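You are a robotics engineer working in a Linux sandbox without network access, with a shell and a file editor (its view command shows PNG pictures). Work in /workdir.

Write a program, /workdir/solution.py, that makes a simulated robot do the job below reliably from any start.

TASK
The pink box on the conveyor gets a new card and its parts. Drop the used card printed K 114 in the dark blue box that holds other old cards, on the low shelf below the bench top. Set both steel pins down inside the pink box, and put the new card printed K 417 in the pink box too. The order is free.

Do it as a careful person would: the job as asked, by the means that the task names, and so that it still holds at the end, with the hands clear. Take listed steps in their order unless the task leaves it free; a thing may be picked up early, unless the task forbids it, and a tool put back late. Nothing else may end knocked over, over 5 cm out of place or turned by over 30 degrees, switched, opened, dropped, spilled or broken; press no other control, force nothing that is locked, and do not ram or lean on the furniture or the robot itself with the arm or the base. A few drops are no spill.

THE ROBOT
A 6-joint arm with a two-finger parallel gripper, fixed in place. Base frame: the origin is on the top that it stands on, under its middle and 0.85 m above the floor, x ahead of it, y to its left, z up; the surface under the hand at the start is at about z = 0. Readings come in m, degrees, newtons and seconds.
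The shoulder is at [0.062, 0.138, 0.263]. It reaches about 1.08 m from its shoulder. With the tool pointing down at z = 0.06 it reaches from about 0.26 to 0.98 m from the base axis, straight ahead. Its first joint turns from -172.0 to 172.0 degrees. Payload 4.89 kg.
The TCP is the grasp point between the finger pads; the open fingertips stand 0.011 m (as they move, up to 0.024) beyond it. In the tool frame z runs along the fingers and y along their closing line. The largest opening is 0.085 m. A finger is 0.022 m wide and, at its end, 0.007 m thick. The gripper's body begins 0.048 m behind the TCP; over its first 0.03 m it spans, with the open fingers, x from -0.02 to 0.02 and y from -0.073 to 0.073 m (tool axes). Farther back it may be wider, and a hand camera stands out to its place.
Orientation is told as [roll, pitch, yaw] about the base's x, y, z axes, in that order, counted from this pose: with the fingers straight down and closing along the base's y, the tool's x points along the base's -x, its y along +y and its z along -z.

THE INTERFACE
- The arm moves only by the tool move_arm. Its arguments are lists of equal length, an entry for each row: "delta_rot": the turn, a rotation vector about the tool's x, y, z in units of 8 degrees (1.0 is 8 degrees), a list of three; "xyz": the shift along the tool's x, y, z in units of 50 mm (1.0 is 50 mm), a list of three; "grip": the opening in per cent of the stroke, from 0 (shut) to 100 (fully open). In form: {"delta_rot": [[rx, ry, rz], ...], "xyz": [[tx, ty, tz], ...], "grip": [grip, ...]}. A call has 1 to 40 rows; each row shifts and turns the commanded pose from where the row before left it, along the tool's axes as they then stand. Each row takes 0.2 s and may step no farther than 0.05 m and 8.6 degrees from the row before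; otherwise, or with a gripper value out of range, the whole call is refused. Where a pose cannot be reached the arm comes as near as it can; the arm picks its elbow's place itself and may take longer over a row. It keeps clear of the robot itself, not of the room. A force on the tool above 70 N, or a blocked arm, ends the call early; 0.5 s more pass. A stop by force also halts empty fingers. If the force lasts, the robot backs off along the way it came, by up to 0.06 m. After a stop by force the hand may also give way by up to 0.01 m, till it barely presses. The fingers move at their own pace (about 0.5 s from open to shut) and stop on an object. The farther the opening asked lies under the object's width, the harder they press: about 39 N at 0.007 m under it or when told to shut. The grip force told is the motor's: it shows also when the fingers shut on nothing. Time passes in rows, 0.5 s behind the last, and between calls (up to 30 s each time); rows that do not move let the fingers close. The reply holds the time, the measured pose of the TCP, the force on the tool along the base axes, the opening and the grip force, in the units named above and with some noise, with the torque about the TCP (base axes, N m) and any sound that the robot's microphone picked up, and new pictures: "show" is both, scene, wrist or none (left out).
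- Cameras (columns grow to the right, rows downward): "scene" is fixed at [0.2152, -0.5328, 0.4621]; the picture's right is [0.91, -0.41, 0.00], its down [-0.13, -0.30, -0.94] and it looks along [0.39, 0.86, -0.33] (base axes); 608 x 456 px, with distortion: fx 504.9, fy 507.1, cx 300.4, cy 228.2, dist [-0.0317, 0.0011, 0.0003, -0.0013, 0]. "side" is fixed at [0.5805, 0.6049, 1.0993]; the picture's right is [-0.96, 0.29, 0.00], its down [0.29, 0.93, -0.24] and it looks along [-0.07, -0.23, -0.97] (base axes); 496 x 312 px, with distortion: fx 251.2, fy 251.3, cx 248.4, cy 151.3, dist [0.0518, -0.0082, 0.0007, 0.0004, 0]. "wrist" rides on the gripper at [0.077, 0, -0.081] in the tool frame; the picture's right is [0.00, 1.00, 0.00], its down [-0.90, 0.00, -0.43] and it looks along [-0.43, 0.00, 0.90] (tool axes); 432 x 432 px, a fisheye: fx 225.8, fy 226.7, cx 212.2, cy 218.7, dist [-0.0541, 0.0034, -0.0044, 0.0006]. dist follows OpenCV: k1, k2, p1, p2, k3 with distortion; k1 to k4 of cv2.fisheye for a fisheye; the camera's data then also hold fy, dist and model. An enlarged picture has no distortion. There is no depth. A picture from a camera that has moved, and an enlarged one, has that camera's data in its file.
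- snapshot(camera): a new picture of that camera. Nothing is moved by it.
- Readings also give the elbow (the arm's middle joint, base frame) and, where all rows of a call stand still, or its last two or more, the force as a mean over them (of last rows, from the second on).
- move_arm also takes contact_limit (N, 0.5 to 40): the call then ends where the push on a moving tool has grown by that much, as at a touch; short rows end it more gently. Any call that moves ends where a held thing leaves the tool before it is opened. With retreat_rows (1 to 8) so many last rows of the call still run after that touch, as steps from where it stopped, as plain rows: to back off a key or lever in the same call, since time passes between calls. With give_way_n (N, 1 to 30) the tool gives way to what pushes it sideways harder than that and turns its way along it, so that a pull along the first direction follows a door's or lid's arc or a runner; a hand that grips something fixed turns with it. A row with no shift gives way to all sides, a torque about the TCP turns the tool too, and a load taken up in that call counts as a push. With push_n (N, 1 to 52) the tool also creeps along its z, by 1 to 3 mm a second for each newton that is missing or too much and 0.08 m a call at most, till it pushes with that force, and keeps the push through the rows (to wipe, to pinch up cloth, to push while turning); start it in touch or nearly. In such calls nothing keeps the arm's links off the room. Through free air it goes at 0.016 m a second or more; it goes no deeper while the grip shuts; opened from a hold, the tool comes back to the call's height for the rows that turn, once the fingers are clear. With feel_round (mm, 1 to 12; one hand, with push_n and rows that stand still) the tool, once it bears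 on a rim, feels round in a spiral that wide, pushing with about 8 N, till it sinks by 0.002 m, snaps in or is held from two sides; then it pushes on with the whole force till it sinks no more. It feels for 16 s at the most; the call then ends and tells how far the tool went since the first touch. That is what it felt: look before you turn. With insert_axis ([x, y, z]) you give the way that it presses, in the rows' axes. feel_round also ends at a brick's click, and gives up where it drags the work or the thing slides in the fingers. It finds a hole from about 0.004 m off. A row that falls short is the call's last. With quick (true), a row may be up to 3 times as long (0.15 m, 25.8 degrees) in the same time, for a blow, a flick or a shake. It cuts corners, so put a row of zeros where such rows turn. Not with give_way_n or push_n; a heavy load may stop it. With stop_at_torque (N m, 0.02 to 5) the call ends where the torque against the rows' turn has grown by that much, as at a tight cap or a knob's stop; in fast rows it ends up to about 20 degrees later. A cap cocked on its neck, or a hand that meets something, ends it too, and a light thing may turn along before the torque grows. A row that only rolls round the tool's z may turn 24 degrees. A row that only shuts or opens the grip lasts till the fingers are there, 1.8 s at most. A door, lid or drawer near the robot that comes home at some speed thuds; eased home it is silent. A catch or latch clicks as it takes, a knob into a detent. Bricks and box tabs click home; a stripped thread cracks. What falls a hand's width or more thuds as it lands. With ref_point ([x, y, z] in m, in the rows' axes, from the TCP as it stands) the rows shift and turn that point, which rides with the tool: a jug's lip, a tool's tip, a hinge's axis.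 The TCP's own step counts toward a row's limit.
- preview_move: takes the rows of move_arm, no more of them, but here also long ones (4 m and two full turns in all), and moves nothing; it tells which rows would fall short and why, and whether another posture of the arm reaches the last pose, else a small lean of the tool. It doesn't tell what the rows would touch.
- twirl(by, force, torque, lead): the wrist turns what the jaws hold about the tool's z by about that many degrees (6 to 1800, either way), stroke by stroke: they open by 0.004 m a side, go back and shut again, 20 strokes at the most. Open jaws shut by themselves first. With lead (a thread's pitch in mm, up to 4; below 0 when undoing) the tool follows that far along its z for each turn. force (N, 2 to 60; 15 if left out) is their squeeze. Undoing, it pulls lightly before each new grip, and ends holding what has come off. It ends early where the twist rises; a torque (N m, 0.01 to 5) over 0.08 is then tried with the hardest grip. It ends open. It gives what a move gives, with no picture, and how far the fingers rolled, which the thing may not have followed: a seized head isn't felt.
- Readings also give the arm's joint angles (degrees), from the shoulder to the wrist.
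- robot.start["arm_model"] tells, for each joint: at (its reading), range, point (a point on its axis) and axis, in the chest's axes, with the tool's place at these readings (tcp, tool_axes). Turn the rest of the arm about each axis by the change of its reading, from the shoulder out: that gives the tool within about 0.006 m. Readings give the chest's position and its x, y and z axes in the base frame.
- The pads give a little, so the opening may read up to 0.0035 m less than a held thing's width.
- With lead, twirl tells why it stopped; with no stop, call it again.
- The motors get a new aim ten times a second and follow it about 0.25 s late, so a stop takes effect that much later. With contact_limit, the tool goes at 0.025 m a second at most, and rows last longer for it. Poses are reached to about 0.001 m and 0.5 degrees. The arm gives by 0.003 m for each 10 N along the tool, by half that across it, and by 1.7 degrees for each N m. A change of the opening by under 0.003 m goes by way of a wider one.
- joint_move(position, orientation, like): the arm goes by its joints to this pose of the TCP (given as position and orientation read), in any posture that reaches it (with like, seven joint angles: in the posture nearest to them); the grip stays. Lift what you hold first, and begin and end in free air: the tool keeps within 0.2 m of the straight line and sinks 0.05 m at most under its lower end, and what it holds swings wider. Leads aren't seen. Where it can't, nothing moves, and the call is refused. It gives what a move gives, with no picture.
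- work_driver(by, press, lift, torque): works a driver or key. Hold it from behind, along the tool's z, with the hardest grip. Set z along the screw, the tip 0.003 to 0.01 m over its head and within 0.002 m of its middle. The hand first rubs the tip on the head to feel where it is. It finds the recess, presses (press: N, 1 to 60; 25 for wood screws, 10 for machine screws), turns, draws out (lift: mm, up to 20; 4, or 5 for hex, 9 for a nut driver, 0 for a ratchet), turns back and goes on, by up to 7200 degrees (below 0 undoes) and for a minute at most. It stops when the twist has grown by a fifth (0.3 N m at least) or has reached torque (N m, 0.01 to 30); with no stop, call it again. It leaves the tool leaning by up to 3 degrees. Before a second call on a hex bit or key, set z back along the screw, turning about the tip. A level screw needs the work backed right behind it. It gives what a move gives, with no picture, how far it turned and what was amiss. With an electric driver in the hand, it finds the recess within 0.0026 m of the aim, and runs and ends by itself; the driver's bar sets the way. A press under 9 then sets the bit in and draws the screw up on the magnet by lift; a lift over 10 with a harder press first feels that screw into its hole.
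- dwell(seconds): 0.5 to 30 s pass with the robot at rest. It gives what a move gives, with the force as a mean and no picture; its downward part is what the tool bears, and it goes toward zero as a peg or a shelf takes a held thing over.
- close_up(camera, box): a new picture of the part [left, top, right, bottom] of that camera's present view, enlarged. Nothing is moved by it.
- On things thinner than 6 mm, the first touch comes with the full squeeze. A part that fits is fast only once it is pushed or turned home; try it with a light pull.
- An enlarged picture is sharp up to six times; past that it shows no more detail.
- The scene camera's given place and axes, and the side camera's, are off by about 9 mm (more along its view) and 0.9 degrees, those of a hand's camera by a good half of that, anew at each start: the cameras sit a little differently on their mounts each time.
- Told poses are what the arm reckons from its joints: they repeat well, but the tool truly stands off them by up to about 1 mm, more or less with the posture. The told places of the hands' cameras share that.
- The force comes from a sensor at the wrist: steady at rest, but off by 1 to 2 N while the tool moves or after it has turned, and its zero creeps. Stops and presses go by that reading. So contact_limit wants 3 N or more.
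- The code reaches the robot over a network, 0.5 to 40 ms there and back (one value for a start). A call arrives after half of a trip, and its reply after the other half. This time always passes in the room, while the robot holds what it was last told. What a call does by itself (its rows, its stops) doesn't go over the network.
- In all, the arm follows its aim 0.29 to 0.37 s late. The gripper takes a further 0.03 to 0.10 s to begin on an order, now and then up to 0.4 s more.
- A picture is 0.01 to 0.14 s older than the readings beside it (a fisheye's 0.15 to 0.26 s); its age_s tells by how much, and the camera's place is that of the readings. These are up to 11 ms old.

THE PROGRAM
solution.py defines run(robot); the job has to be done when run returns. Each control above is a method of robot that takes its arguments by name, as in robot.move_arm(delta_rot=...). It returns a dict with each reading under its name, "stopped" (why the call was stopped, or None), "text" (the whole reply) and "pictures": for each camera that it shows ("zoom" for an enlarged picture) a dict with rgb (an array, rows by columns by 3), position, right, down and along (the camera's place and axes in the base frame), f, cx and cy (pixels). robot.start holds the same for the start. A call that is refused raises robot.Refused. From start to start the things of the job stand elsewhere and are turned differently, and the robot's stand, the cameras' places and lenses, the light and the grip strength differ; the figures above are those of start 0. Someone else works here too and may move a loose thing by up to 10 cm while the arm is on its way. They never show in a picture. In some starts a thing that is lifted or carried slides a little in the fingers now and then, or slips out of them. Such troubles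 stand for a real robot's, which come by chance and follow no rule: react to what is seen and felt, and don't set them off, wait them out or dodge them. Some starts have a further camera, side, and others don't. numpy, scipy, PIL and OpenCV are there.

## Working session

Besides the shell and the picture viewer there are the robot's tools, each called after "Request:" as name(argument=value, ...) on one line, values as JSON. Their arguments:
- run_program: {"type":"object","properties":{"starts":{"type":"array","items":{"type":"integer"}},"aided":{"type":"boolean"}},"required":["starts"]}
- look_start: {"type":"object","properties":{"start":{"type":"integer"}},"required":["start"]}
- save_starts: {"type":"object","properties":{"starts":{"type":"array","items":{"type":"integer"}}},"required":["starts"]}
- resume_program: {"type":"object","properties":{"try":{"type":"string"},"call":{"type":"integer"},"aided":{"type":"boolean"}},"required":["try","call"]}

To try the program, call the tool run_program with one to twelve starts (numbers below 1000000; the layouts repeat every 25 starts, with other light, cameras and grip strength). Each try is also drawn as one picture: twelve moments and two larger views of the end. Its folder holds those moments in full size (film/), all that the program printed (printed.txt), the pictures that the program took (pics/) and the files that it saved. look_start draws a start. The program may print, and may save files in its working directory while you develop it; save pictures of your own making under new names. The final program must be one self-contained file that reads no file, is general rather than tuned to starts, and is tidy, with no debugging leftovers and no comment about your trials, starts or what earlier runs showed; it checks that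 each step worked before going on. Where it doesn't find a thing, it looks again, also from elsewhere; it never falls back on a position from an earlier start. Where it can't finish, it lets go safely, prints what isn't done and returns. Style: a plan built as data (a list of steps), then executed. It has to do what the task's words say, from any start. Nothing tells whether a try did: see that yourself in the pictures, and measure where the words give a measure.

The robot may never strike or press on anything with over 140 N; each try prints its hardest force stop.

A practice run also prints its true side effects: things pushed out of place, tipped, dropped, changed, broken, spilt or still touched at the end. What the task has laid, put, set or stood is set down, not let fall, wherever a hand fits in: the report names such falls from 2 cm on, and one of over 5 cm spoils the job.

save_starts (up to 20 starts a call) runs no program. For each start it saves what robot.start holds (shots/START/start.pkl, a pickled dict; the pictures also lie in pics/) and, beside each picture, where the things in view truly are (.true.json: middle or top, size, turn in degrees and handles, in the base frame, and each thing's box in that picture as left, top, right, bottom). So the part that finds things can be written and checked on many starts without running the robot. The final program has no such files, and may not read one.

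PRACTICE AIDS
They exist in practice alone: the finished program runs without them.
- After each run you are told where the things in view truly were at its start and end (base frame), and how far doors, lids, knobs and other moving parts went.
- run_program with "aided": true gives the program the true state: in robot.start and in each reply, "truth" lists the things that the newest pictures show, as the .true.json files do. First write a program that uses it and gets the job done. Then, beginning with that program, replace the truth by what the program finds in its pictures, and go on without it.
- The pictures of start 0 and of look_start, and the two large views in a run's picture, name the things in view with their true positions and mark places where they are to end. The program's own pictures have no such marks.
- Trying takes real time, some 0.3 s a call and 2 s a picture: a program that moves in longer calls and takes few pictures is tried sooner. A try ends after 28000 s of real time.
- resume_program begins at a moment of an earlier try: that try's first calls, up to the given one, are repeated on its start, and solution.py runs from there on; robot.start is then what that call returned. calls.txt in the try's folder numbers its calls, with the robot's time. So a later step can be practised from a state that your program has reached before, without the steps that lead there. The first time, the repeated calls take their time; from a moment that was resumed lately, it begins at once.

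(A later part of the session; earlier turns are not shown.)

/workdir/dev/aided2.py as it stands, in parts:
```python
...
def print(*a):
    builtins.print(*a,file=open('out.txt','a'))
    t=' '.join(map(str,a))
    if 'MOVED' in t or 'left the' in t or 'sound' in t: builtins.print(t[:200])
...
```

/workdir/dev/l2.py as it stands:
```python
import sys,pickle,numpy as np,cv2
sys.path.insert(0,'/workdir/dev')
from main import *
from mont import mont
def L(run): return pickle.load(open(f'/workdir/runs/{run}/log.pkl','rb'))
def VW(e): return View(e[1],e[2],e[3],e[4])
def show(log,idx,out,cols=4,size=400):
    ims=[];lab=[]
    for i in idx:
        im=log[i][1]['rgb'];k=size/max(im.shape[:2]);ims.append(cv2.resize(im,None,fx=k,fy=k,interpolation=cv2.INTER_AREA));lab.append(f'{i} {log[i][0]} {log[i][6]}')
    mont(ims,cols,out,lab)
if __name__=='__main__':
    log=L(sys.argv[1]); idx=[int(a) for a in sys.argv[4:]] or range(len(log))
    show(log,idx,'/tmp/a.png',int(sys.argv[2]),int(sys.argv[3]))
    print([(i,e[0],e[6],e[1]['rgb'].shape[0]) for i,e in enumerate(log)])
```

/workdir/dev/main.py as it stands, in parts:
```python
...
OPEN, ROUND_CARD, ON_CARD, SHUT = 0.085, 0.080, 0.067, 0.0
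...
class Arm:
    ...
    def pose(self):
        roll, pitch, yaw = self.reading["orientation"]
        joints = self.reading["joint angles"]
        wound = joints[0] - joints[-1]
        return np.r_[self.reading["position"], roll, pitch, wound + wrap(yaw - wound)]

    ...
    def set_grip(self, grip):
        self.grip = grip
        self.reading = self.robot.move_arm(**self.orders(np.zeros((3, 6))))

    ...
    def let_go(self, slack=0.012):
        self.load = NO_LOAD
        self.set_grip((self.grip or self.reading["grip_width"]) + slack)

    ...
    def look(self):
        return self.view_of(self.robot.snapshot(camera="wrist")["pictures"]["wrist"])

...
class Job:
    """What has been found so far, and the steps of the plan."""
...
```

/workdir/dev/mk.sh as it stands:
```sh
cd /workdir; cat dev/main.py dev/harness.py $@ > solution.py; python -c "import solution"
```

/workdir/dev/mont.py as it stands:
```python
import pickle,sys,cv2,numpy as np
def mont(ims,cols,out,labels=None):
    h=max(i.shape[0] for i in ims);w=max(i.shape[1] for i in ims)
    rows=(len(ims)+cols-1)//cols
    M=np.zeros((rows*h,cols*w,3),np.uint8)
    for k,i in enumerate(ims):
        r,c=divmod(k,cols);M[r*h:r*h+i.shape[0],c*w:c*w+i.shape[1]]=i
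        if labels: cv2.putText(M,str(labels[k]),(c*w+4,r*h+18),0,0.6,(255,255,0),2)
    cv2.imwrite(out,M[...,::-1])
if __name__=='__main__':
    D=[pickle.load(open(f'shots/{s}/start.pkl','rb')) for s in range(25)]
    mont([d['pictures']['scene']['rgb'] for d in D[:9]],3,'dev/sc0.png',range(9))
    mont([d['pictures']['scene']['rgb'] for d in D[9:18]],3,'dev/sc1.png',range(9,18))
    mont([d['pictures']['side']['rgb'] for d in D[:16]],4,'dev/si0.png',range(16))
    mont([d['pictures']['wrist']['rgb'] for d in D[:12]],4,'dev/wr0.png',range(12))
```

Request:
run_program(starts=[217,218,219,220,221,222,223,224,231,232,234,235])

```text
start 217: the program ran to its end; ended at 238 s after 125 calls; force stops 0; side effects: none; picture: runs/028_start217/film.png
truly, at the start (base frame, m): used card middle [0.245, -0.32, 0.125], turned -90.0 degrees; small plastic box middle [0.392, 0.127, -0.223], turned -4.0 degrees; steel pin middle [0.112, -0.518, 0.027], turned -43.0 degrees; plastic box middle [0.7, 0.15, 0.074], turned -90.0 degrees; steel pin middle [0.109, -0.568, 0.027], turned -38.0 degrees; box card middle [0.33, -0.32, 0.125], turned -90.0 degrees; parts tray middle [0.138, -0.57, 0.018], turned -90.0 degrees; parts bin middle [0.275, -0.311, 0.063], turned -90.0 degrees; ink pad middle [0.303, -0.658, 0.006], turned -90.0 degrees; rubber stamp middle [0.248, -0.725, 0.039], turned -10.0 degrees; marker pen middle [0.133, -0.725, 0.009], turned -2.0 degrees
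truly, at the end (base frame, m): used card middle [0.382, 0.125, -0.292], turned -95.0 degrees; small plastic box middle [0.392, 0.127, -0.223], turned -4.0 degrees; steel pin middle [0.619, 0.106, 0.027], turned -44.0 degrees; plastic box middle [0.7, 0.15, 0.074], turned -90.0 degrees; steel pin middle [0.683, 0.104, 0.027], turned -128.0 degrees; box card middle [0.769, 0.15, 0.004], turned -90.0 degrees; left card clip middle [0.788, 0.295, 0.06], turned to -0.0 degrees (shut 0.0, open 12.0); conveyor roller middle [0.705, 0.011, -0.025], turned to 0.0 degrees (shut 0.0, open 360.0); conveyor roller middle [0.705, -0.045, -0.025], turned to 0.0 degrees (shut 0.0, open 360.0); conveyor roller middle [0.705, -0.101, -0.025], turned to 0.0 degrees (shut 0.0, open 360.0); drive roller middle [0.705, 0.291, -0.025], turned to 0.0 degrees (shut 0.0, open 360.0); clamp jaw middle [1.007, 0.21, 0.068], slid to 0.0 (shut 0.0, open 0.04); conveyor roller middle [0.705, -0.155, -0.025], turned to 0.0 degrees (shut 0.0, open 360.0); conveyor roller middle [0.705, 0.347, -0.025], turned to 0.0 degrees (shut 0.0, open 360.0)
truly, parts that move: right card clip turns from 0 (shut) to 12 (open) degrees: -0 at the start, -0 to -0 on the way, -0 at the end; conveyor roller turns from 0 (shut) to 360 (open) degrees: 0 at the start, 0 to 0 on the way, 0 at the end; conveyor roller turns from 0 (shut) to 360 (open) degrees: 0 at the start, 0 to 0 on the way, 0 at the end; conveyor roller turns from 0 (shut) to 360 (open) degrees: 0 at the start, 0 to 0 on the way, 0 at the end; conveyor roller turns from 0 (shut) to 360 (open) degrees: 0 at the start, 0 to 0 on the way, 0 at the end; conveyor roller turns from 0 (shut) to 360 (open) degrees: 0 at the start, 0 to 0 on the way, 0 at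 the end; conveyor roller turns from 0 (shut) to 360 (open) degrees: 0 at the start, 0 to 0 on the way, 0 at the end; rod switch turns from 0 (shut) to 90 (open) degrees: 0 at the start, 0 to 0 on the way, 0 at the end
All steps are done.

start 218: the program ran to its end; ended at 225 s after 125 calls; force stops 0; side effects: none; picture: runs/028_start218/film.png
truly, at the start (base frame, m): used card middle [0.245, -0.47, 0.125], turned -90.0 degrees; small plastic box middle [0.338, -0.099, -0.223], turned 178.0 degrees; steel pin middle [0.176, -0.668, 0.027], turned -43.0 degrees; plastic box middle [0.7, 0.0, 0.074], turned -90.0 degrees; steel pin middle [0.173, -0.718, 0.027], turned -38.0 degrees; box card middle [0.33, -0.47, 0.125], turned -90.0 degrees; parts bin middle [0.275, -0.461, 0.063], turned -90.0 degrees; parts tray middle [0.202, -0.72, 0.018], turned -90.0 degrees
truly, at the end (base frame, m): used card middle [0.336, -0.102, -0.292], turned -92.0 degrees; small plastic box middle [0.338, -0.099, -0.223], turned 178.0 degrees; steel pin middle [0.683, -0.045, 0.027], turned -45.0 degrees; plastic box middle [0.7, 0.0, 0.074], turned -90.0 degrees; steel pin middle [0.618, -0.047, 0.027], turned -128.0 degrees; box card middle [0.768, 0.0, 0.004], turned -90.0 degrees; right card clip middle [0.612, -0.145, 0.06], turned to -0.0 degrees (shut 0.0, open 12.0); conveyor roller middle [0.705, -0.139, -0.025], turned to 0.0 degrees (shut 0.0, open 360.0); conveyor roller middle [0.705, -0.195, -0.025], turned to 0.0 degrees (shut 0.0, open 360.0); conveyor roller middle [0.705, -0.251, -0.025], turned to 0.0 degrees (shut 0.0, open 360.0); clamp jaw middle [1.007, 0.06, 0.068], slid to 0.0 (shut 0.0, open 0.04); conveyor roller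 middle [0.705, -0.305, -0.025], turned to 0.0 degrees (shut 0.0, open 360.0); conveyor roller middle [0.705, 0.197, -0.025], turned to 0.0 degrees (shut 0.0, open 360.0)
truly, parts that move: right card clip turns from 0 (shut) to 12 (open) degrees: -0 at the start, -0 to -0 on the way, -0 at the end; conveyor roller turns from 0 (shut) to 360 (open) degrees: 0 at the start, 0 to 0 on the way, 0 at the end; conveyor roller turns from 0 (shut) to 360 (open) degrees: 0 at the start, 0 to 0 on the way, 0 at the end; conveyor roller turns from 0 (shut) to 360 (open) degrees: 0 at the start, 0 to 0 on the way, 0 at the end; conveyor roller turns from 0 (shut) to 360 (open) degrees: 0 at the start, 0 to 0 on the way, 0 at the end; conveyor roller turns from 0 (shut) to 360 (open) degrees: 0 at the start, 0 to 0 on the way, 0 at the end; conveyor roller turns from 0 (shut) to 360 (open) degrees: 0 at the start, 0 to 0 on the way, 0 at the end; conveyor roller turns from 0 (shut) to 360 (open) degrees: 0 at the start, 0 to 0 on the way, 0 at the end
All steps are done.

start 219: the program ran to its end; ended at 225 s after 128 calls; force stops 0; side effects: none; picture: runs/028_start219/film.png
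truly, at the start (base frame, m): used card middle [0.67, 0.245, 0.125], turned 0.0 degrees; small plastic box middle [0.196, 0.396, -0.223], turned -50.0 degrees; steel pin middle [0.868, 0.124, 0.027], turned 47.0 degrees; plastic box middle [0.2, 0.7, 0.074], turned 0.0 degrees; steel pin middle [0.918, 0.121, 0.027], turned 52.0 degrees; box card middle [0.67, 0.33, 0.125], turned 0.0 degrees; right card clip middle [0.345, 0.612, 0.06], turned to -0.0 degrees (shut 0.0, open 12.0)
truly, at the end (base frame, m): used card middle [0.209, 0.383, -0.292], turned 40.0 degrees; small plastic box middle [0.196, 0.396, -0.223], turned -50.0 degrees; steel pin middle [0.245, 0.684, 0.027], turned 46.0 degrees; plastic box middle [0.2, 0.7, 0.074], turned 0.0 degrees; steel pin middle [0.244, 0.62, 0.027], turned -38.0 degrees; box card middle [0.199, 0.769, 0.004], turned 0.0 degrees; right card clip middle [0.345, 0.612, 0.06], turned to -0.0 degrees (shut 0.0, open 12.0); conveyor roller middle [0.339, 0.705, -0.025], turned to 0.0 degrees (shut 0.0, open 360.0); conveyor roller middle [0.395, 0.705, -0.025], turned to 0.0 degrees (shut 0.0, open 360.0); conveyor roller middle [0.451, 0.705, -0.025], turned to 0.0 degrees (shut 0.0, open 360.0); clamp jaw middle [0.14, 1.007, 0.068], slid to 0.0 (shut 0.0, open 0.04); conveyor roller middle [0.505, 0.705, -0.025], turned to 0.0 degrees (shut 0.0, open 360.0); conveyor roller middle [0.003, 0.705, -0.025], turned to 0.0 degrees (shut 0.0, open 360.0)
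truly, parts that move: right card clip turns from 0 (shut) to 12 (open) degrees: -0 at the start, -0 to -0 on the way, -0 at the end; conveyor roller turns from 0 (shut) to 360 (open) degrees: 0 at the start, 0 to 0 on the way, 0 at the end; conveyor roller turns from 0 (shut) to 360 (open) degrees: 0 at the start, 0 to 0 on the way, 0 at the end; conveyor roller turns from 0 (shut) to 360 (open) degrees: 0 at the start, 0 to 0 on the way, 0 at the end; conveyor roller turns from 0 (shut) to 360 (open) degrees: 0 at the start, 0 to 0 on the way, 0 at the end; conveyor roller turns from 0 (shut) to 360 (open) degrees: 0 at the start, 0 to 0 on the way, 0 at the end; conveyor roller turns from 0 (shut) to 360 (open) degrees: 0 at the start, 0 to 0 on the way, 0 at the end; conveyor roller turns from 0 (shut) to 360 (open) degrees: 0 at the start, 0 to 0 on the way, 0 at the end
All steps are done.

start 220: the program ran to its end; ended at 221 s after 125 calls; force stops 0; side effects: none; picture: runs/028_start220/film.png
truly, at the start (base frame, m): used card middle [0.647, -0.3, 0.125], turned -45.0 degrees; small plastic box middle [0.465, 0.05, -0.223], turned -107.0 degrees; steel pin middle [0.62, -0.607, 0.027], turned 2.0 degrees; plastic box middle [0.636, 0.354, 0.074], turned -45.0 degrees; steel pin middle [0.653, -0.646, 0.027], turned 7.0 degrees; box card middle [0.707, -0.24, 0.125], turned -45.0 degrees
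truly, at the end (base frame, m): used card middle [0.469, 0.046, -0.292], turned -18.0 degrees; small plastic box middle [0.465, 0.05, -0.223], turned -107.0 degrees; steel pin middle [0.658, 0.313, 0.027], turned 1.0 degrees; plastic box middle [0.636, 0.354, 0.074], turned -45.0 degrees; steel pin middle [0.612, 0.266, 0.027], turned 97.0 degrees; box card middle [0.686, 0.404, 0.004], turned -45.0 degrees; right card clip middle [0.677, 0.189, 0.06], turned to -0.0 degrees (shut 0.0, open 12.0); conveyor roller middle [0.738, 0.259, -0.025], turned to 0.0 degrees (shut 0.0, open 360.0); conveyor roller middle [0.778, 0.22, -0.025], turned to 0.0 degrees (shut 0.0, open 360.0); conveyor roller middle [0.817, 0.18, -0.025], turned to 0.0 degrees (shut 0.0, open 360.0); clamp jaw middle [0.811, 0.613, 0.068], slid to 0.0 (shut 0.0, open 0.04); conveyor roller middle [0.856, 0.142, -0.025], turned to 0.0 degrees (shut 0.0, open 360.0); conveyor roller middle [0.5, 0.497, -0.025], turned to 0.0 degrees (shut 0.0, open 360.0)
truly, parts that move: right card clip turns from 0 (shut) to 12 (open) degrees: -0 at the start, -0 to -0 on the way, -0 at the end; conveyor roller turns from 0 (shut) to 360 (open) degrees: 0 at the start, 0 to 0 on the way, 0 at the end; conveyor roller turns from 0 (shut) to 360 (open) degrees: 0 at the start, 0 to 0 on the way, 0 at the end; conveyor roller turns from 0 (shut) to 360 (open) degrees: 0 at the start, 0 to 0 on the way, 0 at the end; conveyor roller turns from 0 (shut) to 360 (open) degrees: 0 at the start, 0 to 0 on the way, 0 at the end; conveyor roller turns from 0 (shut) to 360 (open) degrees: 0 at the start, 0 to 0 on the way, 0 at the end; conveyor roller turns from 0 (shut) to 360 (open) degrees: 0 at the start, 0 to 0 on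 the way, 0 at the end; conveyor roller turns from 0 (shut) to 360 (open) degrees: 0 at the start, 0 to 0 on the way, 0 at the end
All steps are done.

start 221: the program ran to its end; ended at 299 s after 169 calls; force stops 0; side effects: none; picture: runs/028_start221/film.png
truly, at the start (base frame, m): used card middle [0.245, -0.42, 0.125], turned -90.0 degrees; small plastic box middle [0.358, 0.051, -0.223], turned 17.0 degrees; steel pin middle [0.122, -0.618, 0.027], turned -43.0 degrees; plastic box middle [0.7, 0.05, 0.074], turned -90.0 degrees; steel pin middle [0.119, -0.668, 0.027], turned -38.0 degrees; box card middle [0.33, -0.42, 0.125], turned -90.0 degrees; parts bin middle [0.275, -0.411, 0.063], turned -90.0 degrees
truly, at the end (base frame, m): used card middle [0.356, 0.05, -0.292], turned -72.0 degrees; small plastic box middle [0.358, 0.051, -0.223], turned 17.0 degrees; steel pin middle [0.621, 0.003, 0.017], turned -73.0 degrees; plastic box middle [0.7, 0.05, 0.074], turned -90.0 degrees; steel pin middle [0.686, 0.006, 0.027], turned -133.0 degrees; box card middle [0.771, 0.05, 0.004], turned -89.0 degrees; right card clip middle [0.612, -0.095, 0.06], turned to -0.0 degrees (shut 0.0, open 12.0); conveyor roller middle [0.705, -0.089, -0.025], turned to 0.0 degrees (shut 0.0, open 360.0); conveyor roller middle [0.705, -0.145, -0.025], turned to 0.0 degrees (shut 0.0, open 360.0); conveyor roller middle [0.705, -0.201, -0.025], turned to 0.0 degrees (shut 0.0, open 360.0); clamp jaw middle [1.007, 0.11, 0.068], slid to 0.0 (shut 0.0, open 0.04); conveyor roller middle [0.705, -0.255, -0.025], turned to 0.0 degrees (shut 0.0, open 360.0); conveyor roller middle [0.705, 0.247, -0.025], turned to 0.0 degrees (shut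 0.0, open 360.0)
truly, parts that move: right card clip turns from 0 (shut) to 12 (open) degrees: -0 at the start, -0 to -0 on the way, -0 at the end; conveyor roller turns from 0 (shut) to 360 (open) degrees: 0 at the start, -0.1 to 0 on the way, -0.1 at the end; conveyor roller turns from 0 (shut) to 360 (open) degrees: 0 at the start, 0 to 1.8 on the way, 1.8 at the end; conveyor roller turns from 0 (shut) to 360 (open) degrees: 0 at the start, 0 to 0 on the way, 0 at the end; conveyor roller turns from 0 (shut) to 360 (open) degrees: 0 at the start, 0 to 0 on the way, 0 at the end; conveyor roller turns from 0 (shut) to 360 (open) degrees: 0 at the start, 0 to 0 on the way, 0 at the end; conveyor roller turns from 0 (shut) to 360 (open) degrees: 0 at the start, 0 to 0 on the way, 0 at the end; conveyor roller turns from 0 (shut) to 360 (open) degrees: 0 at the start, 0 to 0 on the way, 0 at the end
slip 87 [0.1224, -0.6148, 0.1867] 0.0 16.1
set the first pin in the pink box: the fingers are empty
slip 129 [0.4852, -0.3917, 0.3063] 0.0 17.3
set the second pin in the pink box: the fingers are empty
All steps are done.

start 222: the program ran to its end; ended at 225 s after 128 calls; force stops 0; side effects: none; picture: runs/028_start222/film.png
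truly, at the start (base frame, m): used card middle [0.647, -0.301, 0.125], turned -45.0 degrees; small plastic box middle [0.411, 0.084, -0.223], turned 44.0 degrees; steel pin middle [0.699, -0.528, 0.027], turned 2.0 degrees; plastic box middle [0.636, 0.354, 0.074], turned -45.0 degrees; steel pin middle [0.733, -0.566, 0.027], turned 7.0 degrees; box card middle [0.707, -0.24, 0.125], turned -45.0 degrees; right card clip middle [0.677, 0.189, 0.06], turned to -0.0 degrees (shut 0.0, open 12.0)
truly, at the end (base frame, m): used card middle [0.411, 0.083, -0.292], turned 134.0 degrees; small plastic box middle [0.411, 0.084, -0.223], turned 44.0 degrees; steel pin middle [0.656, 0.313, 0.027], turned 1.0 degrees; plastic box middle [0.636, 0.354, 0.074], turned -45.0 degrees; steel pin middle [0.609, 0.266, 0.027], turned -83.0 degrees; box card middle [0.686, 0.404, 0.004], turned -45.0 degrees; right card clip middle [0.677, 0.189, 0.06], turned to -0.0 degrees (shut 0.0, open 12.0); conveyor roller middle [0.738, 0.259, -0.025], turned to 0.0 degrees (shut 0.0, open 360.0); conveyor roller middle [0.778, 0.219, -0.025], turned to 0.0 degrees (shut 0.0, open 360.0); conveyor roller middle [0.817, 0.18, -0.025], turned to 0.0 degrees (shut 0.0, open 360.0); clamp jaw middle [0.812, 0.613, 0.068], slid to 0.0 (shut 0.0, open 0.04); conveyor roller middle [0.856, 0.141, -0.025], turned to 0.0 degrees (shut 0.0, open 360.0); conveyor roller middle [0.501, 0.496, -0.025], turned to 0.0 degrees (shut 0.0, open 360.0)
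truly, parts that move: right card clip turns from 0 (shut) to 12 (open) degrees: -0 at the start, -0 to -0 on the way, -0 at the end; conveyor roller turns from 0 (shut) to 360 (open) degrees: 0 at the start, 0 to 0 on the way, 0 at the end; conveyor roller turns from 0 (shut) to 360 (open) degrees: 0 at the start, 0 to 0 on the way, 0 at the end; conveyor roller turns from 0 (shut) to 360 (open) degrees: 0 at the start, 0 to 0 on the way, 0 at the end; conveyor roller turns from 0 (shut) to 360 (open) degrees: 0 at the start, 0 to 0 on the way, 0 at the end; conveyor roller turns from 0 (shut) to 360 (open) degrees: 0 at the start, 0 to 0 on the way, 0 at the end; conveyor roller turns from 0 (shut) to 360 (open) degrees: 0 at the start, 0 to 0 on the way, 0 at the end; conveyor roller turns from 0 (shut) to 360 (open) degrees: 0 at the start, 0 to 0 on the way, 0 at the end
All steps are done.

start 223: the program ran to its end; ended at 283 s after 152 calls; force stops 0; side effects: none; picture: runs/028_start223/film.png
truly, at the start (base frame, m): used card middle [0.364, -0.088, 0.125], turned -45.0 degrees; small plastic box middle [0.097, 0.317, -0.223], turned -117.0 degrees; steel pin middle [0.386, -0.347, 0.027], turned 2.0 degrees; plastic box middle [0.353, 0.566, 0.074], turned -45.0 degrees; steel pin middle [0.419, -0.385, 0.027], turned 7.0 degrees; box card middle [0.424, -0.028, 0.125], turned -45.0 degrees; rubber stamp middle [0.628, -0.397, 0.039], turned 35.0 degrees; ink pad middle [0.62, -0.311, 0.006], turned -45.0 degrees; parts tray middle [0.441, -0.365, 0.018], turned -45.0 degrees; marker pen middle [0.547, -0.478, 0.009], turned 43.0 degrees
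truly, at the end (base frame, m): used card middle [0.097, 0.315, -0.292], turned -28.0 degrees; small plastic box middle [0.097, 0.317, -0.223], turned -117.0 degrees; steel pin middle [0.375, 0.524, 0.027], turned 0.0 degrees; plastic box middle [0.353, 0.566, 0.074], turned -45.0 degrees; steel pin middle [0.315, 0.475, 0.017], turned 48.0 degrees; box card middle [0.404, 0.616, 0.004], turned -45.0 degrees; right card clip middle [0.394, 0.401, 0.06], turned to -0.0 degrees (shut 0.0, open 12.0); conveyor roller middle [0.416, 0.511, -0.025], turned to 0.0 degrees (shut 0.0, open 360.0); conveyor roller middle [0.376, 0.55, -0.025], turned to 0.0 degrees (shut 0.0, open 360.0); conveyor roller middle [0.455, 0.471, -0.025], turned to 0.0 degrees (shut 0.0, open 360.0); conveyor roller middle [0.336, 0.59, -0.025], turned to 0.0 degrees (shut 0.0, open 360.0); conveyor roller middle [0.495, 0.432, -0.025], turned to 0.0 degrees (shut 0.0, open 360.0); conveyor roller middle [0.297, 0.629, -0.025], turned to 0.0 degrees (shut 0.0, open 360.0); conveyor roller middle [0.534, 0.392, -0.025], turned to -1.3 degrees (shut 0.0, open 360.0); drive roller middle [0.257, 0.669, -0.025], turned to 0.0 degrees (shut 0.0, open 360.0); clamp jaw middle [0.529, 0.825, 0.068], slid to 0.0 (shut 0.0, open 0.04)
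truly, parts that move: right card clip turns from 0 (shut) to 12 (open) degrees: -0 at the start, -0 to -0 on the way, -0 at the end; conveyor roller turns from 0 (shut) to 360 (open) degrees: 0 at the start, 0 to 0 on the way, 0 at the end; conveyor roller turns from 0 (shut) to 360 (open) degrees: 0 at the start, 0 to 0 on the way, 0 at the end; conveyor roller turns from 0 (shut) to 360 (open) degrees: 0 at the start, 0 to 0 on the way, 0 at the end; conveyor roller turns from 0 (shut) to 360 (open) degrees: 0 at the start, 0 to 0 on the way, 0 at the end; conveyor roller turns from 0 (shut) to 360 (open) degrees: 0 at the start, 0 to 0 on the way, 0 at the end; conveyor roller turns from 0 (shut) to 360 (open) degrees: 0 at the start, 0 to 0 on the way, 0 at the end; drive roller turns from 0 (shut) to 360 (open) degrees: 0 at the start, 0 to 0 on the way, 0 at the end
slip 89 [0.4415, 0.4258, 0.3615] 0.0 24.5
set the first pin in the pink box: the fingers are empty
All steps are done.

start 224: the program ran to its end; ended at 238 s after 135 calls; force stops 0; side effects: none; picture: runs/028_start224/film.png
truly, at the start (base frame, m): used card middle [0.245, -0.47, 0.125], turned -90.0 degrees; small plastic box middle [0.376, -0.025, -0.223], turned -92.0 degrees; steel pin middle [0.146, -0.668, 0.027], turned -43.0 degrees; plastic box middle [0.7, 0.0, 0.074], turned -90.0 degrees; steel pin middle [0.143, -0.718, 0.027], turned -38.0 degrees; box card middle [0.33, -0.47, 0.125], turned -90.0 degrees; parts bin middle [0.275, -0.461, 0.063], turned -90.0 degrees
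truly, at the end (base frame, m): used card middle [0.338, -0.028, -0.155], turned 127.0 degrees; small plastic box middle [0.376, -0.025, -0.223], turned -92.0 degrees; steel pin middle [0.622, -0.046, 0.027], turned -44.0 degrees; plastic box middle [0.7, 0.0, 0.074], turned -90.0 degrees; steel pin middle [0.686, -0.044, 0.027], turned -133.0 degrees; box card middle [0.772, -0.001, 0.004], turned -90.0 degrees; right card clip middle [0.612, -0.145, 0.06], turned to -0.0 degrees (shut 0.0, open 12.0); conveyor roller middle [0.705, -0.139, -0.025], turned to 0.0 degrees (shut 0.0, open 360.0); conveyor roller middle [0.705, -0.195, -0.025], turned to 0.0 degrees (shut 0.0, open 360.0); conveyor roller middle [0.705, -0.251, -0.025], turned to 0.0 degrees (shut 0.0, open 360.0); clamp jaw middle [1.007, 0.06, 0.068], slid to 0.0 (shut 0.0, open 0.04); conveyor roller middle [0.705, -0.305, -0.025], turned to 0.0 degrees (shut 0.0, open 360.0); conveyor roller middle [0.705, 0.197, -0.025], turned to 0.0 degrees (shut 0.0, open 360.0)
truly, parts that move: right card clip turns from 0 (shut) to 12 (open) degrees: -0 at the start, -0 to -0 on the way, -0 at the end; conveyor roller turns from 0 (shut) to 360 (open) degrees: 0 at the start, 0 to 0 on the way, 0 at the end; conveyor roller turns from 0 (shut) to 360 (open) degrees: 0 at the start, 0 to 0 on the way, 0 at the end; conveyor roller turns from 0 (shut) to 360 (open) degrees: 0 at the start, 0 to 0 on the way, 0 at the end; conveyor roller turns from 0 (shut) to 360 (open) degrees: 0 at the start, 0 to 0 on the way, 0 at the end; conveyor roller turns from 0 (shut) to 360 (open) degrees: 0 at the start, 0 to 0 on the way, 0 at the end; conveyor roller turns from 0 (shut) to 360 (open) degrees: 0 at the start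, 0 to 0 on the way, 0 at the end; conveyor roller turns from 0 (shut) to 360 (open) degrees: 0 at the start, 0 to 0 on the way, 0 at the end
All steps are done.

start 231: the program ran to its end; ended at 224 s after 125 calls; force stops 0; side effects: none; picture: runs/028_start231/film.png
truly, at the start (base frame, m): used card middle [0.195, -0.52, 0.125], turned -90.0 degrees; small plastic box middle [0.387, -0.079, -0.223], turned -141.0 degrees; steel pin middle [0.122, -0.718, 0.027], turned -43.0 degrees; plastic box middle [0.65, -0.05, 0.074], turned -90.0 degrees; steel pin middle [0.119, -0.768, 0.027], turned -38.0 degrees; box card middle [0.28, -0.52, 0.125], turned -90.0 degrees; parts bin middle [0.225, -0.511, 0.063], turned -90.0 degrees
truly, at the end (base frame, m): used card middle [0.36, -0.084, -0.292], turned -46.0 degrees; small plastic box middle [0.387, -0.079, -0.223], turned -141.0 degrees; steel pin middle [0.636, -0.095, 0.027], turned -44.0 degrees; plastic box middle [0.65, -0.05, 0.074], turned -90.0 degrees; steel pin middle [0.571, -0.094, 0.027], turned -128.0 degrees; box card middle [0.721, -0.051, 0.004], turned -90.0 degrees; right card clip middle [0.562, -0.195, 0.06], turned to -0.0 degrees (shut 0.0, open 12.0); conveyor roller middle [0.655, -0.189, -0.025], turned to 0.0 degrees (shut 0.0, open 360.0); conveyor roller middle [0.655, -0.245, -0.025], turned to 0.0 degrees (shut 0.0, open 360.0); conveyor roller middle [0.655, -0.301, -0.025], turned to 0.0 degrees (shut 0.0, open 360.0); clamp jaw middle [0.957, 0.01, 0.068], slid to 0.0 (shut 0.0, open 0.04); conveyor roller middle [0.655, -0.355, -0.025], turned to 0.0 degrees (shut 0.0, open 360.0); conveyor roller middle [0.655, 0.147, -0.025], turned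 to 0.0 degrees (shut 0.0, open 360.0)
truly, parts that move: right card clip turns from 0 (shut) to 12 (open) degrees: -0 at the start, -0 to -0 on the way, -0 at the end; conveyor roller turns from 0 (shut) to 360 (open) degrees: 0 at the start, 0 to 0 on the way, 0 at the end; conveyor roller turns from 0 (shut) to 360 (open) degrees: 0 at the start, 0 to 0 on the way, 0 at the end; conveyor roller turns from 0 (shut) to 360 (open) degrees: 0 at the start, 0 to 0 on the way, 0 at the end; conveyor roller turns from 0 (shut) to 360 (open) degrees: 0 at the start, 0 to 0 on the way, 0 at the end; conveyor roller turns from 0 (shut) to 360 (open) degrees: 0 at the start, 0 to 0 on the way, 0 at the end; conveyor roller turns from 0 (shut) to 360 (open) degrees: 0 at the start, 0 to 0 on the way, 0 at the end; conveyor roller turns from 0 (shut) to 360 (open) degrees: 0 at the start, 0 to 0 on the way, 0 at the end
All steps are done.

start 232: the program ran to its end; ended at 238 s after 125 calls; force stops 0; side effects: none; picture: runs/028_start232/film.png
truly, at the start (base frame, m): used card middle [0.329, -0.053, 0.125], turned -45.0 degrees; small plastic box middle [0.151, 0.349, -0.223], turned -54.0 degrees; steel pin middle [0.365, -0.297, 0.027], turned 2.0 degrees; plastic box middle [0.318, 0.601, 0.074], turned -45.0 degrees; steel pin middle [0.398, -0.335, 0.027], turned 7.0 degrees; box card middle [0.389, 0.007, 0.125], turned -45.0 degrees; right card clip middle [0.359, 0.436, 0.06], turned to -0.0 degrees (shut 0.0, open 12.0); conveyor roller middle [0.58, 0.346, -0.025], turned to 0.0 degrees (shut 0.0, open 360.0); conveyor roller middle [0.537, 0.389, -0.025], turned to 0.0 degrees (shut 0.0, open 360.0); conveyor roller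 middle [0.622, 0.304, -0.025], turned to 0.0 degrees (shut 0.0, open 360.0); conveyor roller middle [0.499, 0.427, -0.025], turned to 0.0 degrees (shut 0.0, open 360.0); conveyor roller middle [0.665, 0.262, -0.025], turned to 0.0 degrees (shut 0.0, open 360.0)
truly, at the end (base frame, m): used card middle [0.14, 0.34, -0.292], turned 65.0 degrees; small plastic box middle [0.151, 0.349, -0.223], turned -54.0 degrees; steel pin middle [0.293, 0.514, 0.027], turned 1.0 degrees; plastic box middle [0.318, 0.601, 0.074], turned -45.0 degrees; steel pin middle [0.338, 0.56, 0.027], turned -89.0 degrees; box card middle [0.368, 0.65, 0.004], turned -45.0 degrees; right card clip middle [0.359, 0.436, 0.06], turned to -0.0 degrees (shut 0.0, open 12.0); left card clip middle [0.278, 0.766, 0.06], turned to -0.0 degrees (shut 0.0, open 12.0); conveyor roller middle [0.42, 0.506, -0.025], turned to 0.0 degrees (shut 0.0, open 360.0); conveyor roller middle [0.46, 0.467, -0.025], turned to 0.0 degrees (shut 0.0, open 360.0); drive roller middle [0.222, 0.704, -0.025], turned to 0.0 degrees (shut 0.0, open 360.0); conveyor roller middle [0.499, 0.427, -0.025], turned to 0.0 degrees (shut 0.0, open 360.0); clamp jaw middle [0.493, 0.861, 0.068], slid to 0.0 (shut 0.0, open 0.04); conveyor roller middle [0.537, 0.389, -0.025], turned to 0.0 degrees (shut 0.0, open 360.0); conveyor roller middle [0.182, 0.744, -0.025], turned to 0.0 degrees (shut 0.0, open 360.0)
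truly, parts that move: right card clip turns from 0 (shut) to 12 (open) degrees: -0 at the start, -0 to -0 on the way, -0 at the end; conveyor roller turns from 0 (shut) to 360 (open) degrees: 0 at the start, 0 to 0 on the way, 0 at the end; conveyor roller turns from 0 (shut) to 360 (open) degrees: 0 at the start, 0 to 0 on the way, 0 at the end; conveyor roller turns from 0 (shut) to 360 (open) degrees: 0 at the start, 0 to 0 on the way, 0 at the end; conveyor roller turns from 0 (shut) to 360 (open) degrees: 0 at the start, 0 to 0 on the way, 0 at the end; conveyor roller turns from 0 (shut) to 360 (open) degrees: 0 at the start, 0 to 0 on the way, 0 at the end; conveyor roller turns from 0 (shut) to 360 (open) degrees: 0 at the start, 0 to 0 on the way, 0 at the end; conveyor roller turns from 0 (shut) to 360 (open) degrees: 0 at the start, 0 to 0 on the way, 0 at the end
All steps are done.

start 234: the program ran to its end; ended at 226 s after 125 calls; force stops 0; side effects: none; picture: runs/028_start234/film.png
truly, at the start (base frame, m): used card middle [0.195, -0.62, 0.125], turned -90.0 degrees; small plastic box middle [0.383, -0.237, -0.223], turned -55.0 degrees; steel pin middle [0.084, -0.818, 0.027], turned -43.0 degrees; plastic box middle [0.65, -0.15, 0.074], turned -90.0 degrees; steel pin middle [0.081, -0.868, 0.027], turned -38.0 degrees; box card middle [0.28, -0.62, 0.125], turned -90.0 degrees; right card clip middle [0.562, -0.295, 0.06], turned to -0.0 degrees (shut 0.0, open 12.0)
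truly, at the end (base frame, m): used card middle [0.37, -0.236, -0.292], turned 12.0 degrees; small plastic box middle [0.383, -0.237, -0.223], turned -55.0 degrees; steel pin middle [0.636, -0.196, 0.027], turned -44.0 degrees; plastic box middle [0.65, -0.15, 0.074], turned -90.0 degrees; steel pin middle [0.57, -0.193, 0.027], turned -129.0 degrees; box card middle [0.72, -0.15, 0.004], turned -90.0 degrees; right card clip middle [0.562, -0.295, 0.06], turned to -0.0 degrees (shut 0.0, open 12.0); conveyor roller middle [0.655, -0.289, -0.025], turned to 0.0 degrees (shut 0.0, open 360.0); conveyor roller middle [0.655, -0.345, -0.025], turned to 0.0 degrees (shut 0.0, open 360.0); conveyor roller middle [0.655, -0.401, -0.025], turned to 0.0 degrees (shut 0.0, open 360.0); clamp jaw middle [0.957, -0.09, 0.068], slid to 0.0 (shut 0.0, open 0.04); conveyor roller middle [0.655, -0.455, -0.025], turned to 0.0 degrees (shut 0.0, open 360.0)
truly, parts that move: right card clip turns from 0 (shut) to 12 (open) degrees: -0 at the start, -0 to -0 on the way, -0 at the end; conveyor roller turns from 0 (shut) to 360 (open) degrees: 0 at the start, 0 to 0 on the way, 0 at the end; conveyor roller turns from 0 (shut) to 360 (open) degrees: 0 at the start, 0 to 0 on the way, 0 at the end; conveyor roller turns from 0 (shut) to 360 (open) degrees: 0 at the start, 0 to 0 on the way, 0 at the end; conveyor roller turns from 0 (shut) to 360 (open) degrees: 0 at the start, 0 to 0 on the way, 0 at the end; conveyor roller turns from 0 (shut) to 360 (open) degrees: 0 at the start, 0 to 0 on the way, 0 at the end; conveyor roller turns from 0 (shut) to 360 (open) degrees: 0 at the start, 0 to 0 on the way, 0 at the end; conveyor roller turns from 0 (shut) to 360 (open) degrees: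 0 at the start, 0 to 0 on the way, 0 at the end
All steps are done.

start 235: the program ran to its end; ended at 220 s after 125 calls; force stops 0; side effects: none; picture: runs/028_start235/film.png
truly, at the start (base frame, m): used card middle [0.647, -0.3, 0.125], turned -45.0 degrees; small plastic box middle [0.443, 0.071, -0.223], turned 67.0 degrees; steel pin middle [0.623, -0.604, 0.027], turned 2.0 degrees; plastic box middle [0.636, 0.354, 0.074], turned -45.0 degrees; steel pin middle [0.657, -0.642, 0.027], turned 7.0 degrees; box card middle [0.707, -0.24, 0.125], turned -45.0 degrees; parts bin middle [0.662, -0.273, 0.063], turned -45.0 degrees; right card clip middle [0.677, 0.189, 0.06], turned to -0.0 degrees (shut 0.0, open 12.0)
truly, at the end (base frame, m): used card middle [0.443, 0.07, -0.292], turned -22.0 degrees; small plastic box middle [0.443, 0.071, -0.223], turned 67.0 degrees; steel pin middle [0.655, 0.312, 0.027], turned 0.0 degrees; plastic box middle [0.636, 0.354, 0.074], turned -45.0 degrees; steel pin middle [0.61, 0.265, 0.027], turned 91.0 degrees; box card middle [0.684, 0.403, 0.004], turned -45.0 degrees; right card clip middle [0.677, 0.189, 0.06], turned to -0.0 degrees (shut 0.0, open 12.0); conveyor roller middle [0.738, 0.259, -0.025], turned to 0.0 degrees (shut 0.0, open 360.0); conveyor roller middle [0.778, 0.22, -0.025], turned to 0.0 degrees (shut 0.0, open 360.0); conveyor roller middle [0.817, 0.18, -0.025], turned to 0.0 degrees (shut 0.0, open 360.0); clamp jaw middle [0.811, 0.613, 0.068], slid to 0.0 (shut 0.0, open 0.04); conveyor roller middle [0.856, 0.142, -0.025], turned to 0.0 degrees (shut 0.0, open 360.0); conveyor roller middle [0.5, 0.497, -0.025], turned to 0.0 degrees (shut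 0.0, open 360.0)
truly, parts that move: right card clip turns from 0 (shut) to 12 (open) degrees: -0 at the start, -0 to -0 on the way, -0 at the end; conveyor roller turns from 0 (shut) to 360 (open) degrees: 0 at the start, 0 to 0 on the way, 0 at the end; conveyor roller turns from 0 (shut) to 360 (open) degrees: 0 at the start, 0 to 0 on the way, 0 at the end; conveyor roller turns from 0 (shut) to 360 (open) degrees: 0 at the start, 0 to 0 on the way, 0 at the end; conveyor roller turns from 0 (shut) to 360 (open) degrees: 0 at the start, 0 to 0 on the way, 0 at the end; conveyor roller turns from 0 (shut) to 360 (open) degrees: 0 at the start, 0 to 0 on the way, 0 at the end; conveyor roller turns from 0 (shut) to 360 (open) degrees: 0 at the start, 0 to 0 on the way, 0 at the end; conveyor roller turns from 0 (shut) to 360 (open) degrees: 0 at the start, 0 to 0 on the way, 0 at the end
All steps are done.
```

```bash
cd /workdir && sed -n '/STEP drop/,/STEP lay/p' runs/028_start224/out.txt | cut -c1-260; python dev/l2.py 028_start224 3 520 6 7 8 9 10 11 | cut -c1-700; grep -h drop_poses runs/*_start124/out.txt runs/*_start199/out.txt | cut -c1-250
```

```text
STEP drop the used card in the dark blue box 22 34.5
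  25 match_box ('is_dark_blue', 0.51, 178, array([ 0.378, -0.027, -0.149])) 2.3s
  31 read_cards [('K 114', 96, 269.9, array([ 0.247, -0.471,  0.126])), ('K 417', 88, 269.9, array([ 0.331, -0.471,  0.126]))] 1.4s
  take 35 56.5 [0.2464, -0.4452, 0.1299, -0.2, -0.2, -90.2] 0.0683 3.3
  36 drop_poses [(0.0004, [0.026, -0.349, -0.118], [0.0, 7.0, -2.0]), (0.0004, [0.026, -0.349, -0.117], [-1.0, 7.0, -2.0])] 1.3s
  preview 37 would fall short: row 23 (row 23: the arm would meet the robot's body; short by 0.012 m and 2.0 degrees; no clear posture reaches the last p
  preview 38 would fall short: row 22 (row 22: the arm would meet the robot's body; short by 0.013 m and 2.0 degrees; no clear posture reaches the last p
  preview 39 would fall short: row 23 (row 23: the arm would meet the robot's body; short by 0.013 m and 2.0 degrees; no clear posture reaches the last p
  preview 40 would fall short: row 22, 23 (row 22: the arm would meet the robot's body; short by 0.004 m and 1.0 degrees; no clear posture reaches the la
  preview 41 would fall short: row 22, 23 (row 22: the arm would meet the robot's body; short by 0.004 m and 1.0 degrees; no clear posture reaches the la
  preview 42 would fall short: row 22, 23 (row 22: the arm would meet the robot's body; short by 0.004 m and 1.0 degrees; no clear posture reaches the la
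  preview 43 would fall short: row 22 (row 22: the arm would meet the robot's body; short by 0.011 m and 1.0 degrees; no clear posture reaches the last p
  preview 44 would fall short: row 23 (row 23: the arm would meet the robot's body; short by 0.01 m and 1.0 degrees; no clear posture reaches the last po
  preview 45 would fall short: row 23 (row 23: the arm would meet the robot's body; short by 0.01 m and 1.0 degrees; no clear posture reaches the last po
  route 46 58.0 [[0.45, -0.46], [0.33, -0.41], [0.23, -0.39], [0.15, -0.39], [0.09, -0.38], [0.03, -0.37], [-0.03, -0.36]]
STEP lay the new card in the pink box 56 96.1
[(0, '__init__', 0, 432), (1, 'find_pink_box', 3, 432), (2, 'view_over', 6, 432), (3, 'calibrate_on_cards', 10, 432), (4, 'calibrate_on_cards', 14, 432), (5, 'calibrate_on_cards', 18, 432), (6, 'calibrate_on_cards', 22, 432), (7, 'find_dark_box', 25, 432), (8, 'find_dark_box', 27, 432), (9, 'look_down_on', 31, 432), (10, 'drop_card', 56, 432), (11, 'look_down_on', 60, 432), (12, 'look_over_pink_box', 68, 432), (13, 'look_down_on', 76, 432), (14, 'view_over', 79, 432), (15, 'view_over', 82, 432), (16, 'view_over', 85, 432), (17, 'pins_in_tray', 88, 432), (18, 'pins_in_tray', 90, 432), (19, 'look_over_pink_box', 100, 432), (20, 'look_down_on', 108, 432), (21, 'pins_in_tray', 111, 432), (22, 'p
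  36 drop_poses [(0.0004, [0.026, -0.349, -0.117], [-0.0, 7.0, -2.0]), (0.0005, [0.026, -0.349, -0.117], [-0.0, 7.0, -2.0])] 1.3s
```

View /tmp/a.png

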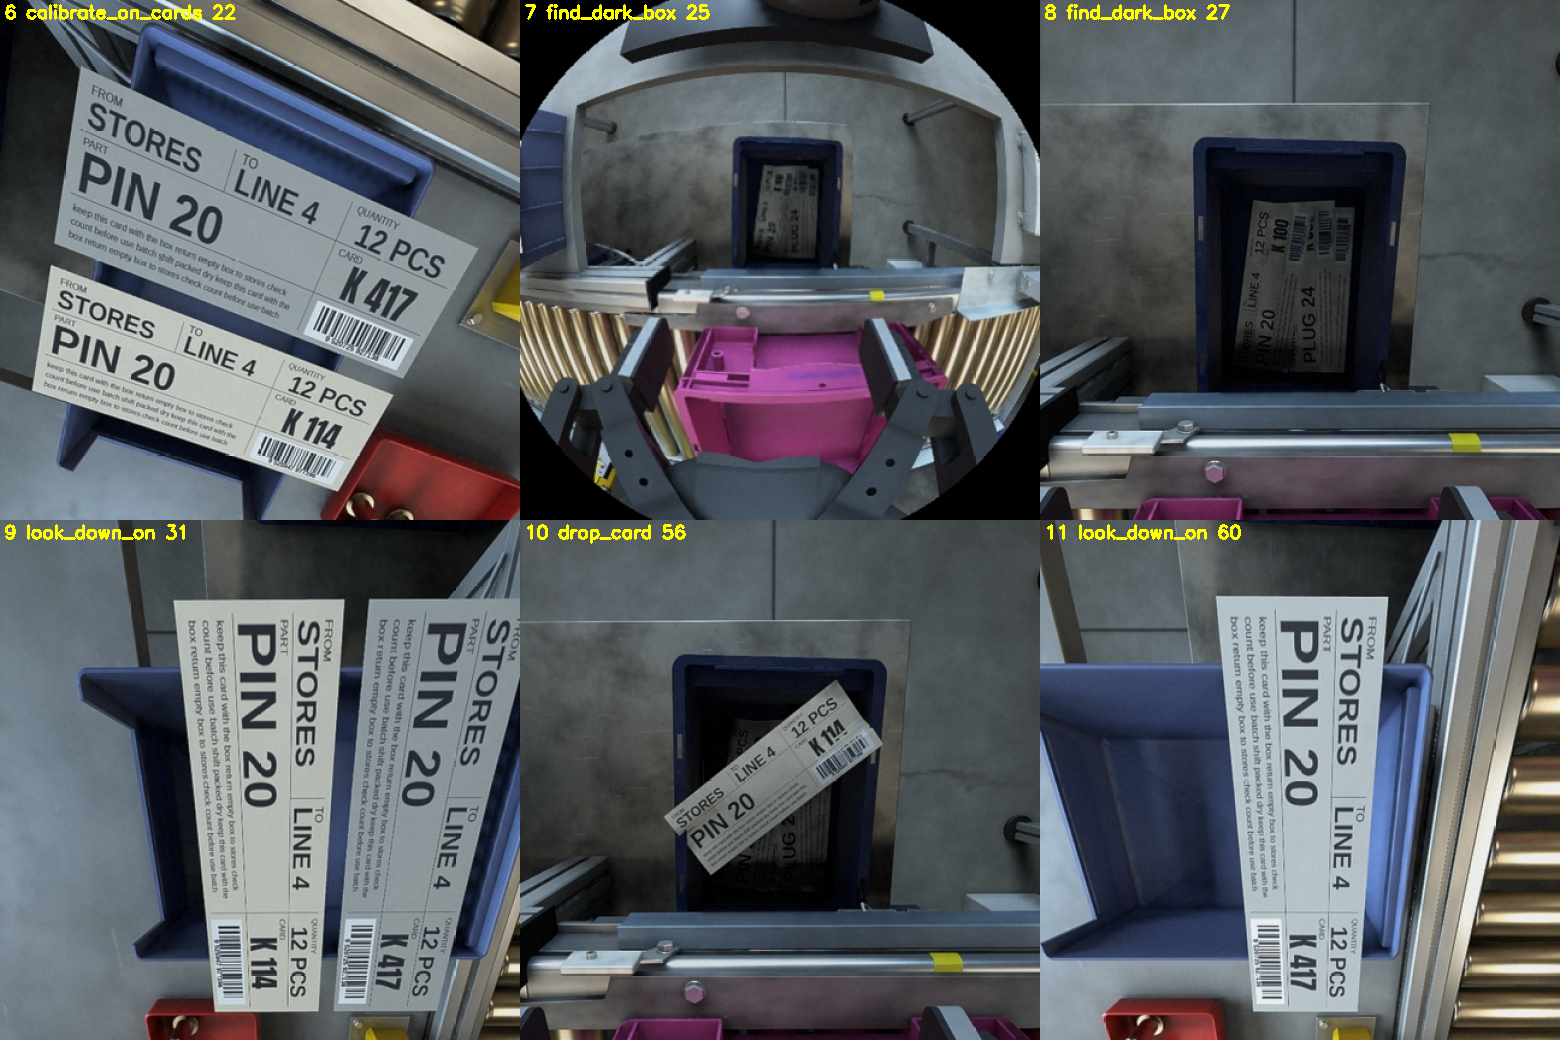

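```bash
cd /workdir && sed -n 44,58p runs/028_start224/calls.txt; ls runs/028_start224/film; grep -c preview runs/*_start124/out.txt runs/*_start199/out.txt; sed -n '/STEP drop/,/STEP lay/p' runs/020_start199/out.txt | cut -c1-200
```

```text
44 62.0 s preview_move
45 62.0 s preview_move
46 62.9 s preview_move
47 71.5 s move_arm
48 73.2 s move_arm
49 75.8 s move_arm
50 85.2 s move_arm
51 86.7 s move_arm
52 90.1 s move_arm
53 90.2 s preview_move
54 95.1 s move_arm
55 96.1 s dwell
56 96.1 s close_up
57 96.2 s preview_move
58 100.5 s move_arm
00_0s.png
01_13s.png
02_30s.png
03_42s.png
04_62s.png
05_85s.png
06_107s.png
07_123s.png
08_150s.png
09_178s.png
10_212s.png
11_238s.png
runs/011_start124/out.txt:0
runs/020_start199/out.txt:0
STEP drop the used card in the dark blue box 22 33.1
  25 match_box ('is_dark_blue', 0.52, 178, ([0.5, 0.1, 74.0], -92.0)) 0.7s
  31 read_cards [('K 114', 96, 270.3, ([-0.9, 0.4, 1.2], -90.0)), ('K 417', 96, 270.3, ([-1.4, -0.1, 1.0], -90.0))] 1.1s
  take 35 54.6 [0.2453, -0.4439, 0.1302, 0.1, 0.1, -89.3] 0.0651 3.3
  36 drop_poses [(0.0004, [0.026, -0.349, -0.117], [-0.0, 7.0, -2.0]), (0.0005, [0.026, -0.349, -0.117], [-0.0, 7.0, -2.0])] 1.3s
  route 37 56.0 [[0.45, -0.46], [0.34, -0.41], [0.25, -0.4], [0.17, -0.39], [0.11, -0.38], [0.06, -0.37], [0.01, -0.36]]
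STEP lay the new card in the pink box 46 84.9
```

```bash
cd /workdir && cat > dev/x6.py <<'E'

def _run(robot):
    robot.start['pictures']=robot.snapshot(camera='wrist')['pictures']
    job=Job(robot); arm=job.arm; _J[:]=[job]
    print(arm.pose.round(3),arm.reading['grip_width'],arm.reading['grip_force'],arm.reading['force'])
    arm.grip=ON_CARD
    arm.let_go(0.01); arm.look(); print(arm.pose.round(3),arm.reading['grip_width'],arm.reading['grip_force'],arm.reading['force'])
    arm.reading=robot.dwell(seconds=1); arm.look(); print(arm.reading['grip_width'],arm.reading['grip_force'])
    arm.set_grip(OPEN); arm.look(); print(arm.reading['grip_width'],arm.reading['grip_force'])
E
sh dev/mk.sh dev/x6.py
```

```text
(no output)
```

Request:
resume_program(try="028_start224", call=50)

```text
start 224: the program ran to its end; ended at 90 s after 7 calls; force stops 0; side effects: none; picture: runs/029_start224/film.png
truly, at the start (base frame, m): used card middle [0.245, -0.47, 0.125], turned -90.0 degrees; small plastic box middle [0.376, -0.025, -0.223], turned -92.0 degrees; steel pin middle [0.146, -0.668, 0.027], turned -43.0 degrees; plastic box middle [0.7, 0.0, 0.074], turned -90.0 degrees; steel pin middle [0.143, -0.718, 0.027], turned -38.0 degrees; box card middle [0.33, -0.47, 0.125], turned -90.0 degrees; parts bin middle [0.275, -0.461, 0.063], turned -90.0 degrees
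truly, at the end (base frame, m): used card middle [0.338, -0.028, -0.155], turned 127.0 degrees; small plastic box middle [0.376, -0.025, -0.223], turned -92.0 degrees; steel pin middle [0.146, -0.668, 0.027], turned -43.0 degrees; plastic box middle [0.7, 0.0, 0.074], turned -90.0 degrees; steel pin middle [0.143, -0.718, 0.027], turned -38.0 degrees; box card middle [0.331, -0.47, 0.125], turned -90.0 degrees; used card middle [0.377, -0.049, -0.292], turned 172.0 degrees; used card middle [0.375, -0.003, -0.292], turned -177.0 degrees; used card middle [0.381, 0.015, -0.293], turned 178.0 degrees; right card clip middle [0.612, -0.145, 0.06], turned to -0.0 degrees (shut 0.0, open 12.0); conveyor roller middle [0.705, -0.139, -0.025], turned to 0.0 degrees (shut 0.0, open 360.0); conveyor roller middle [0.705, -0.195, -0.025], turned to 0.0 degrees (shut 0.0, open 360.0); conveyor roller middle [0.705, -0.251, -0.025], turned to 0.0 degrees (shut 0.0, open 360.0); conveyor roller middle [0.705, -0.305, -0.025], turned to 0.0 degrees (shut 0.0, open 360.0); parts bin middle [0.275, -0.461, 0.063], turned -90.0 degrees
truly, parts that move: right card clip turns from 0 (shut) to 12 (open) degrees: -0 at the start, -0 to -0 on the way, -0 at the end; conveyor roller turns from 0 (shut) to 360 (open) degrees: 0 at the start, 0 to 0 on the way, 0 at the end; conveyor roller turns from 0 (shut) to 360 (open) degrees: 0 at the start, 0 to 0 on the way, 0 at the end; rod switch turns from 0 (shut) to 90 (open) degrees: 0 at the start, 0 to 0 on the way, 0 at the end; conveyor roller turns from 0 (shut) to 360 (open) degrees: 0 at the start, 0 to 0 on the way, 0 at the end; conveyor roller turns from 0 (shut) to 360 (open) degrees: 0 at the start, 0 to 0 on the way, 0 at the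 end; conveyor roller turns from 0 (shut) to 360 (open) degrees: 0 at the start, 0 to 0 on the way, 0 at the end
[ 3.550e-01 -4.300e-02 -9.800e-02  1.310e+01  1.120e+01  1.278e+02] 0.0683 3.9 [0.2, 0.6, -0.3]
[ 3.550e-01 -4.300e-02 -9.800e-02  1.310e+01  1.120e+01  1.278e+02] 0.0773 0.1 [0.1, 0.7, -0.2]
0.0773 0.2
0.0851 0.1
```

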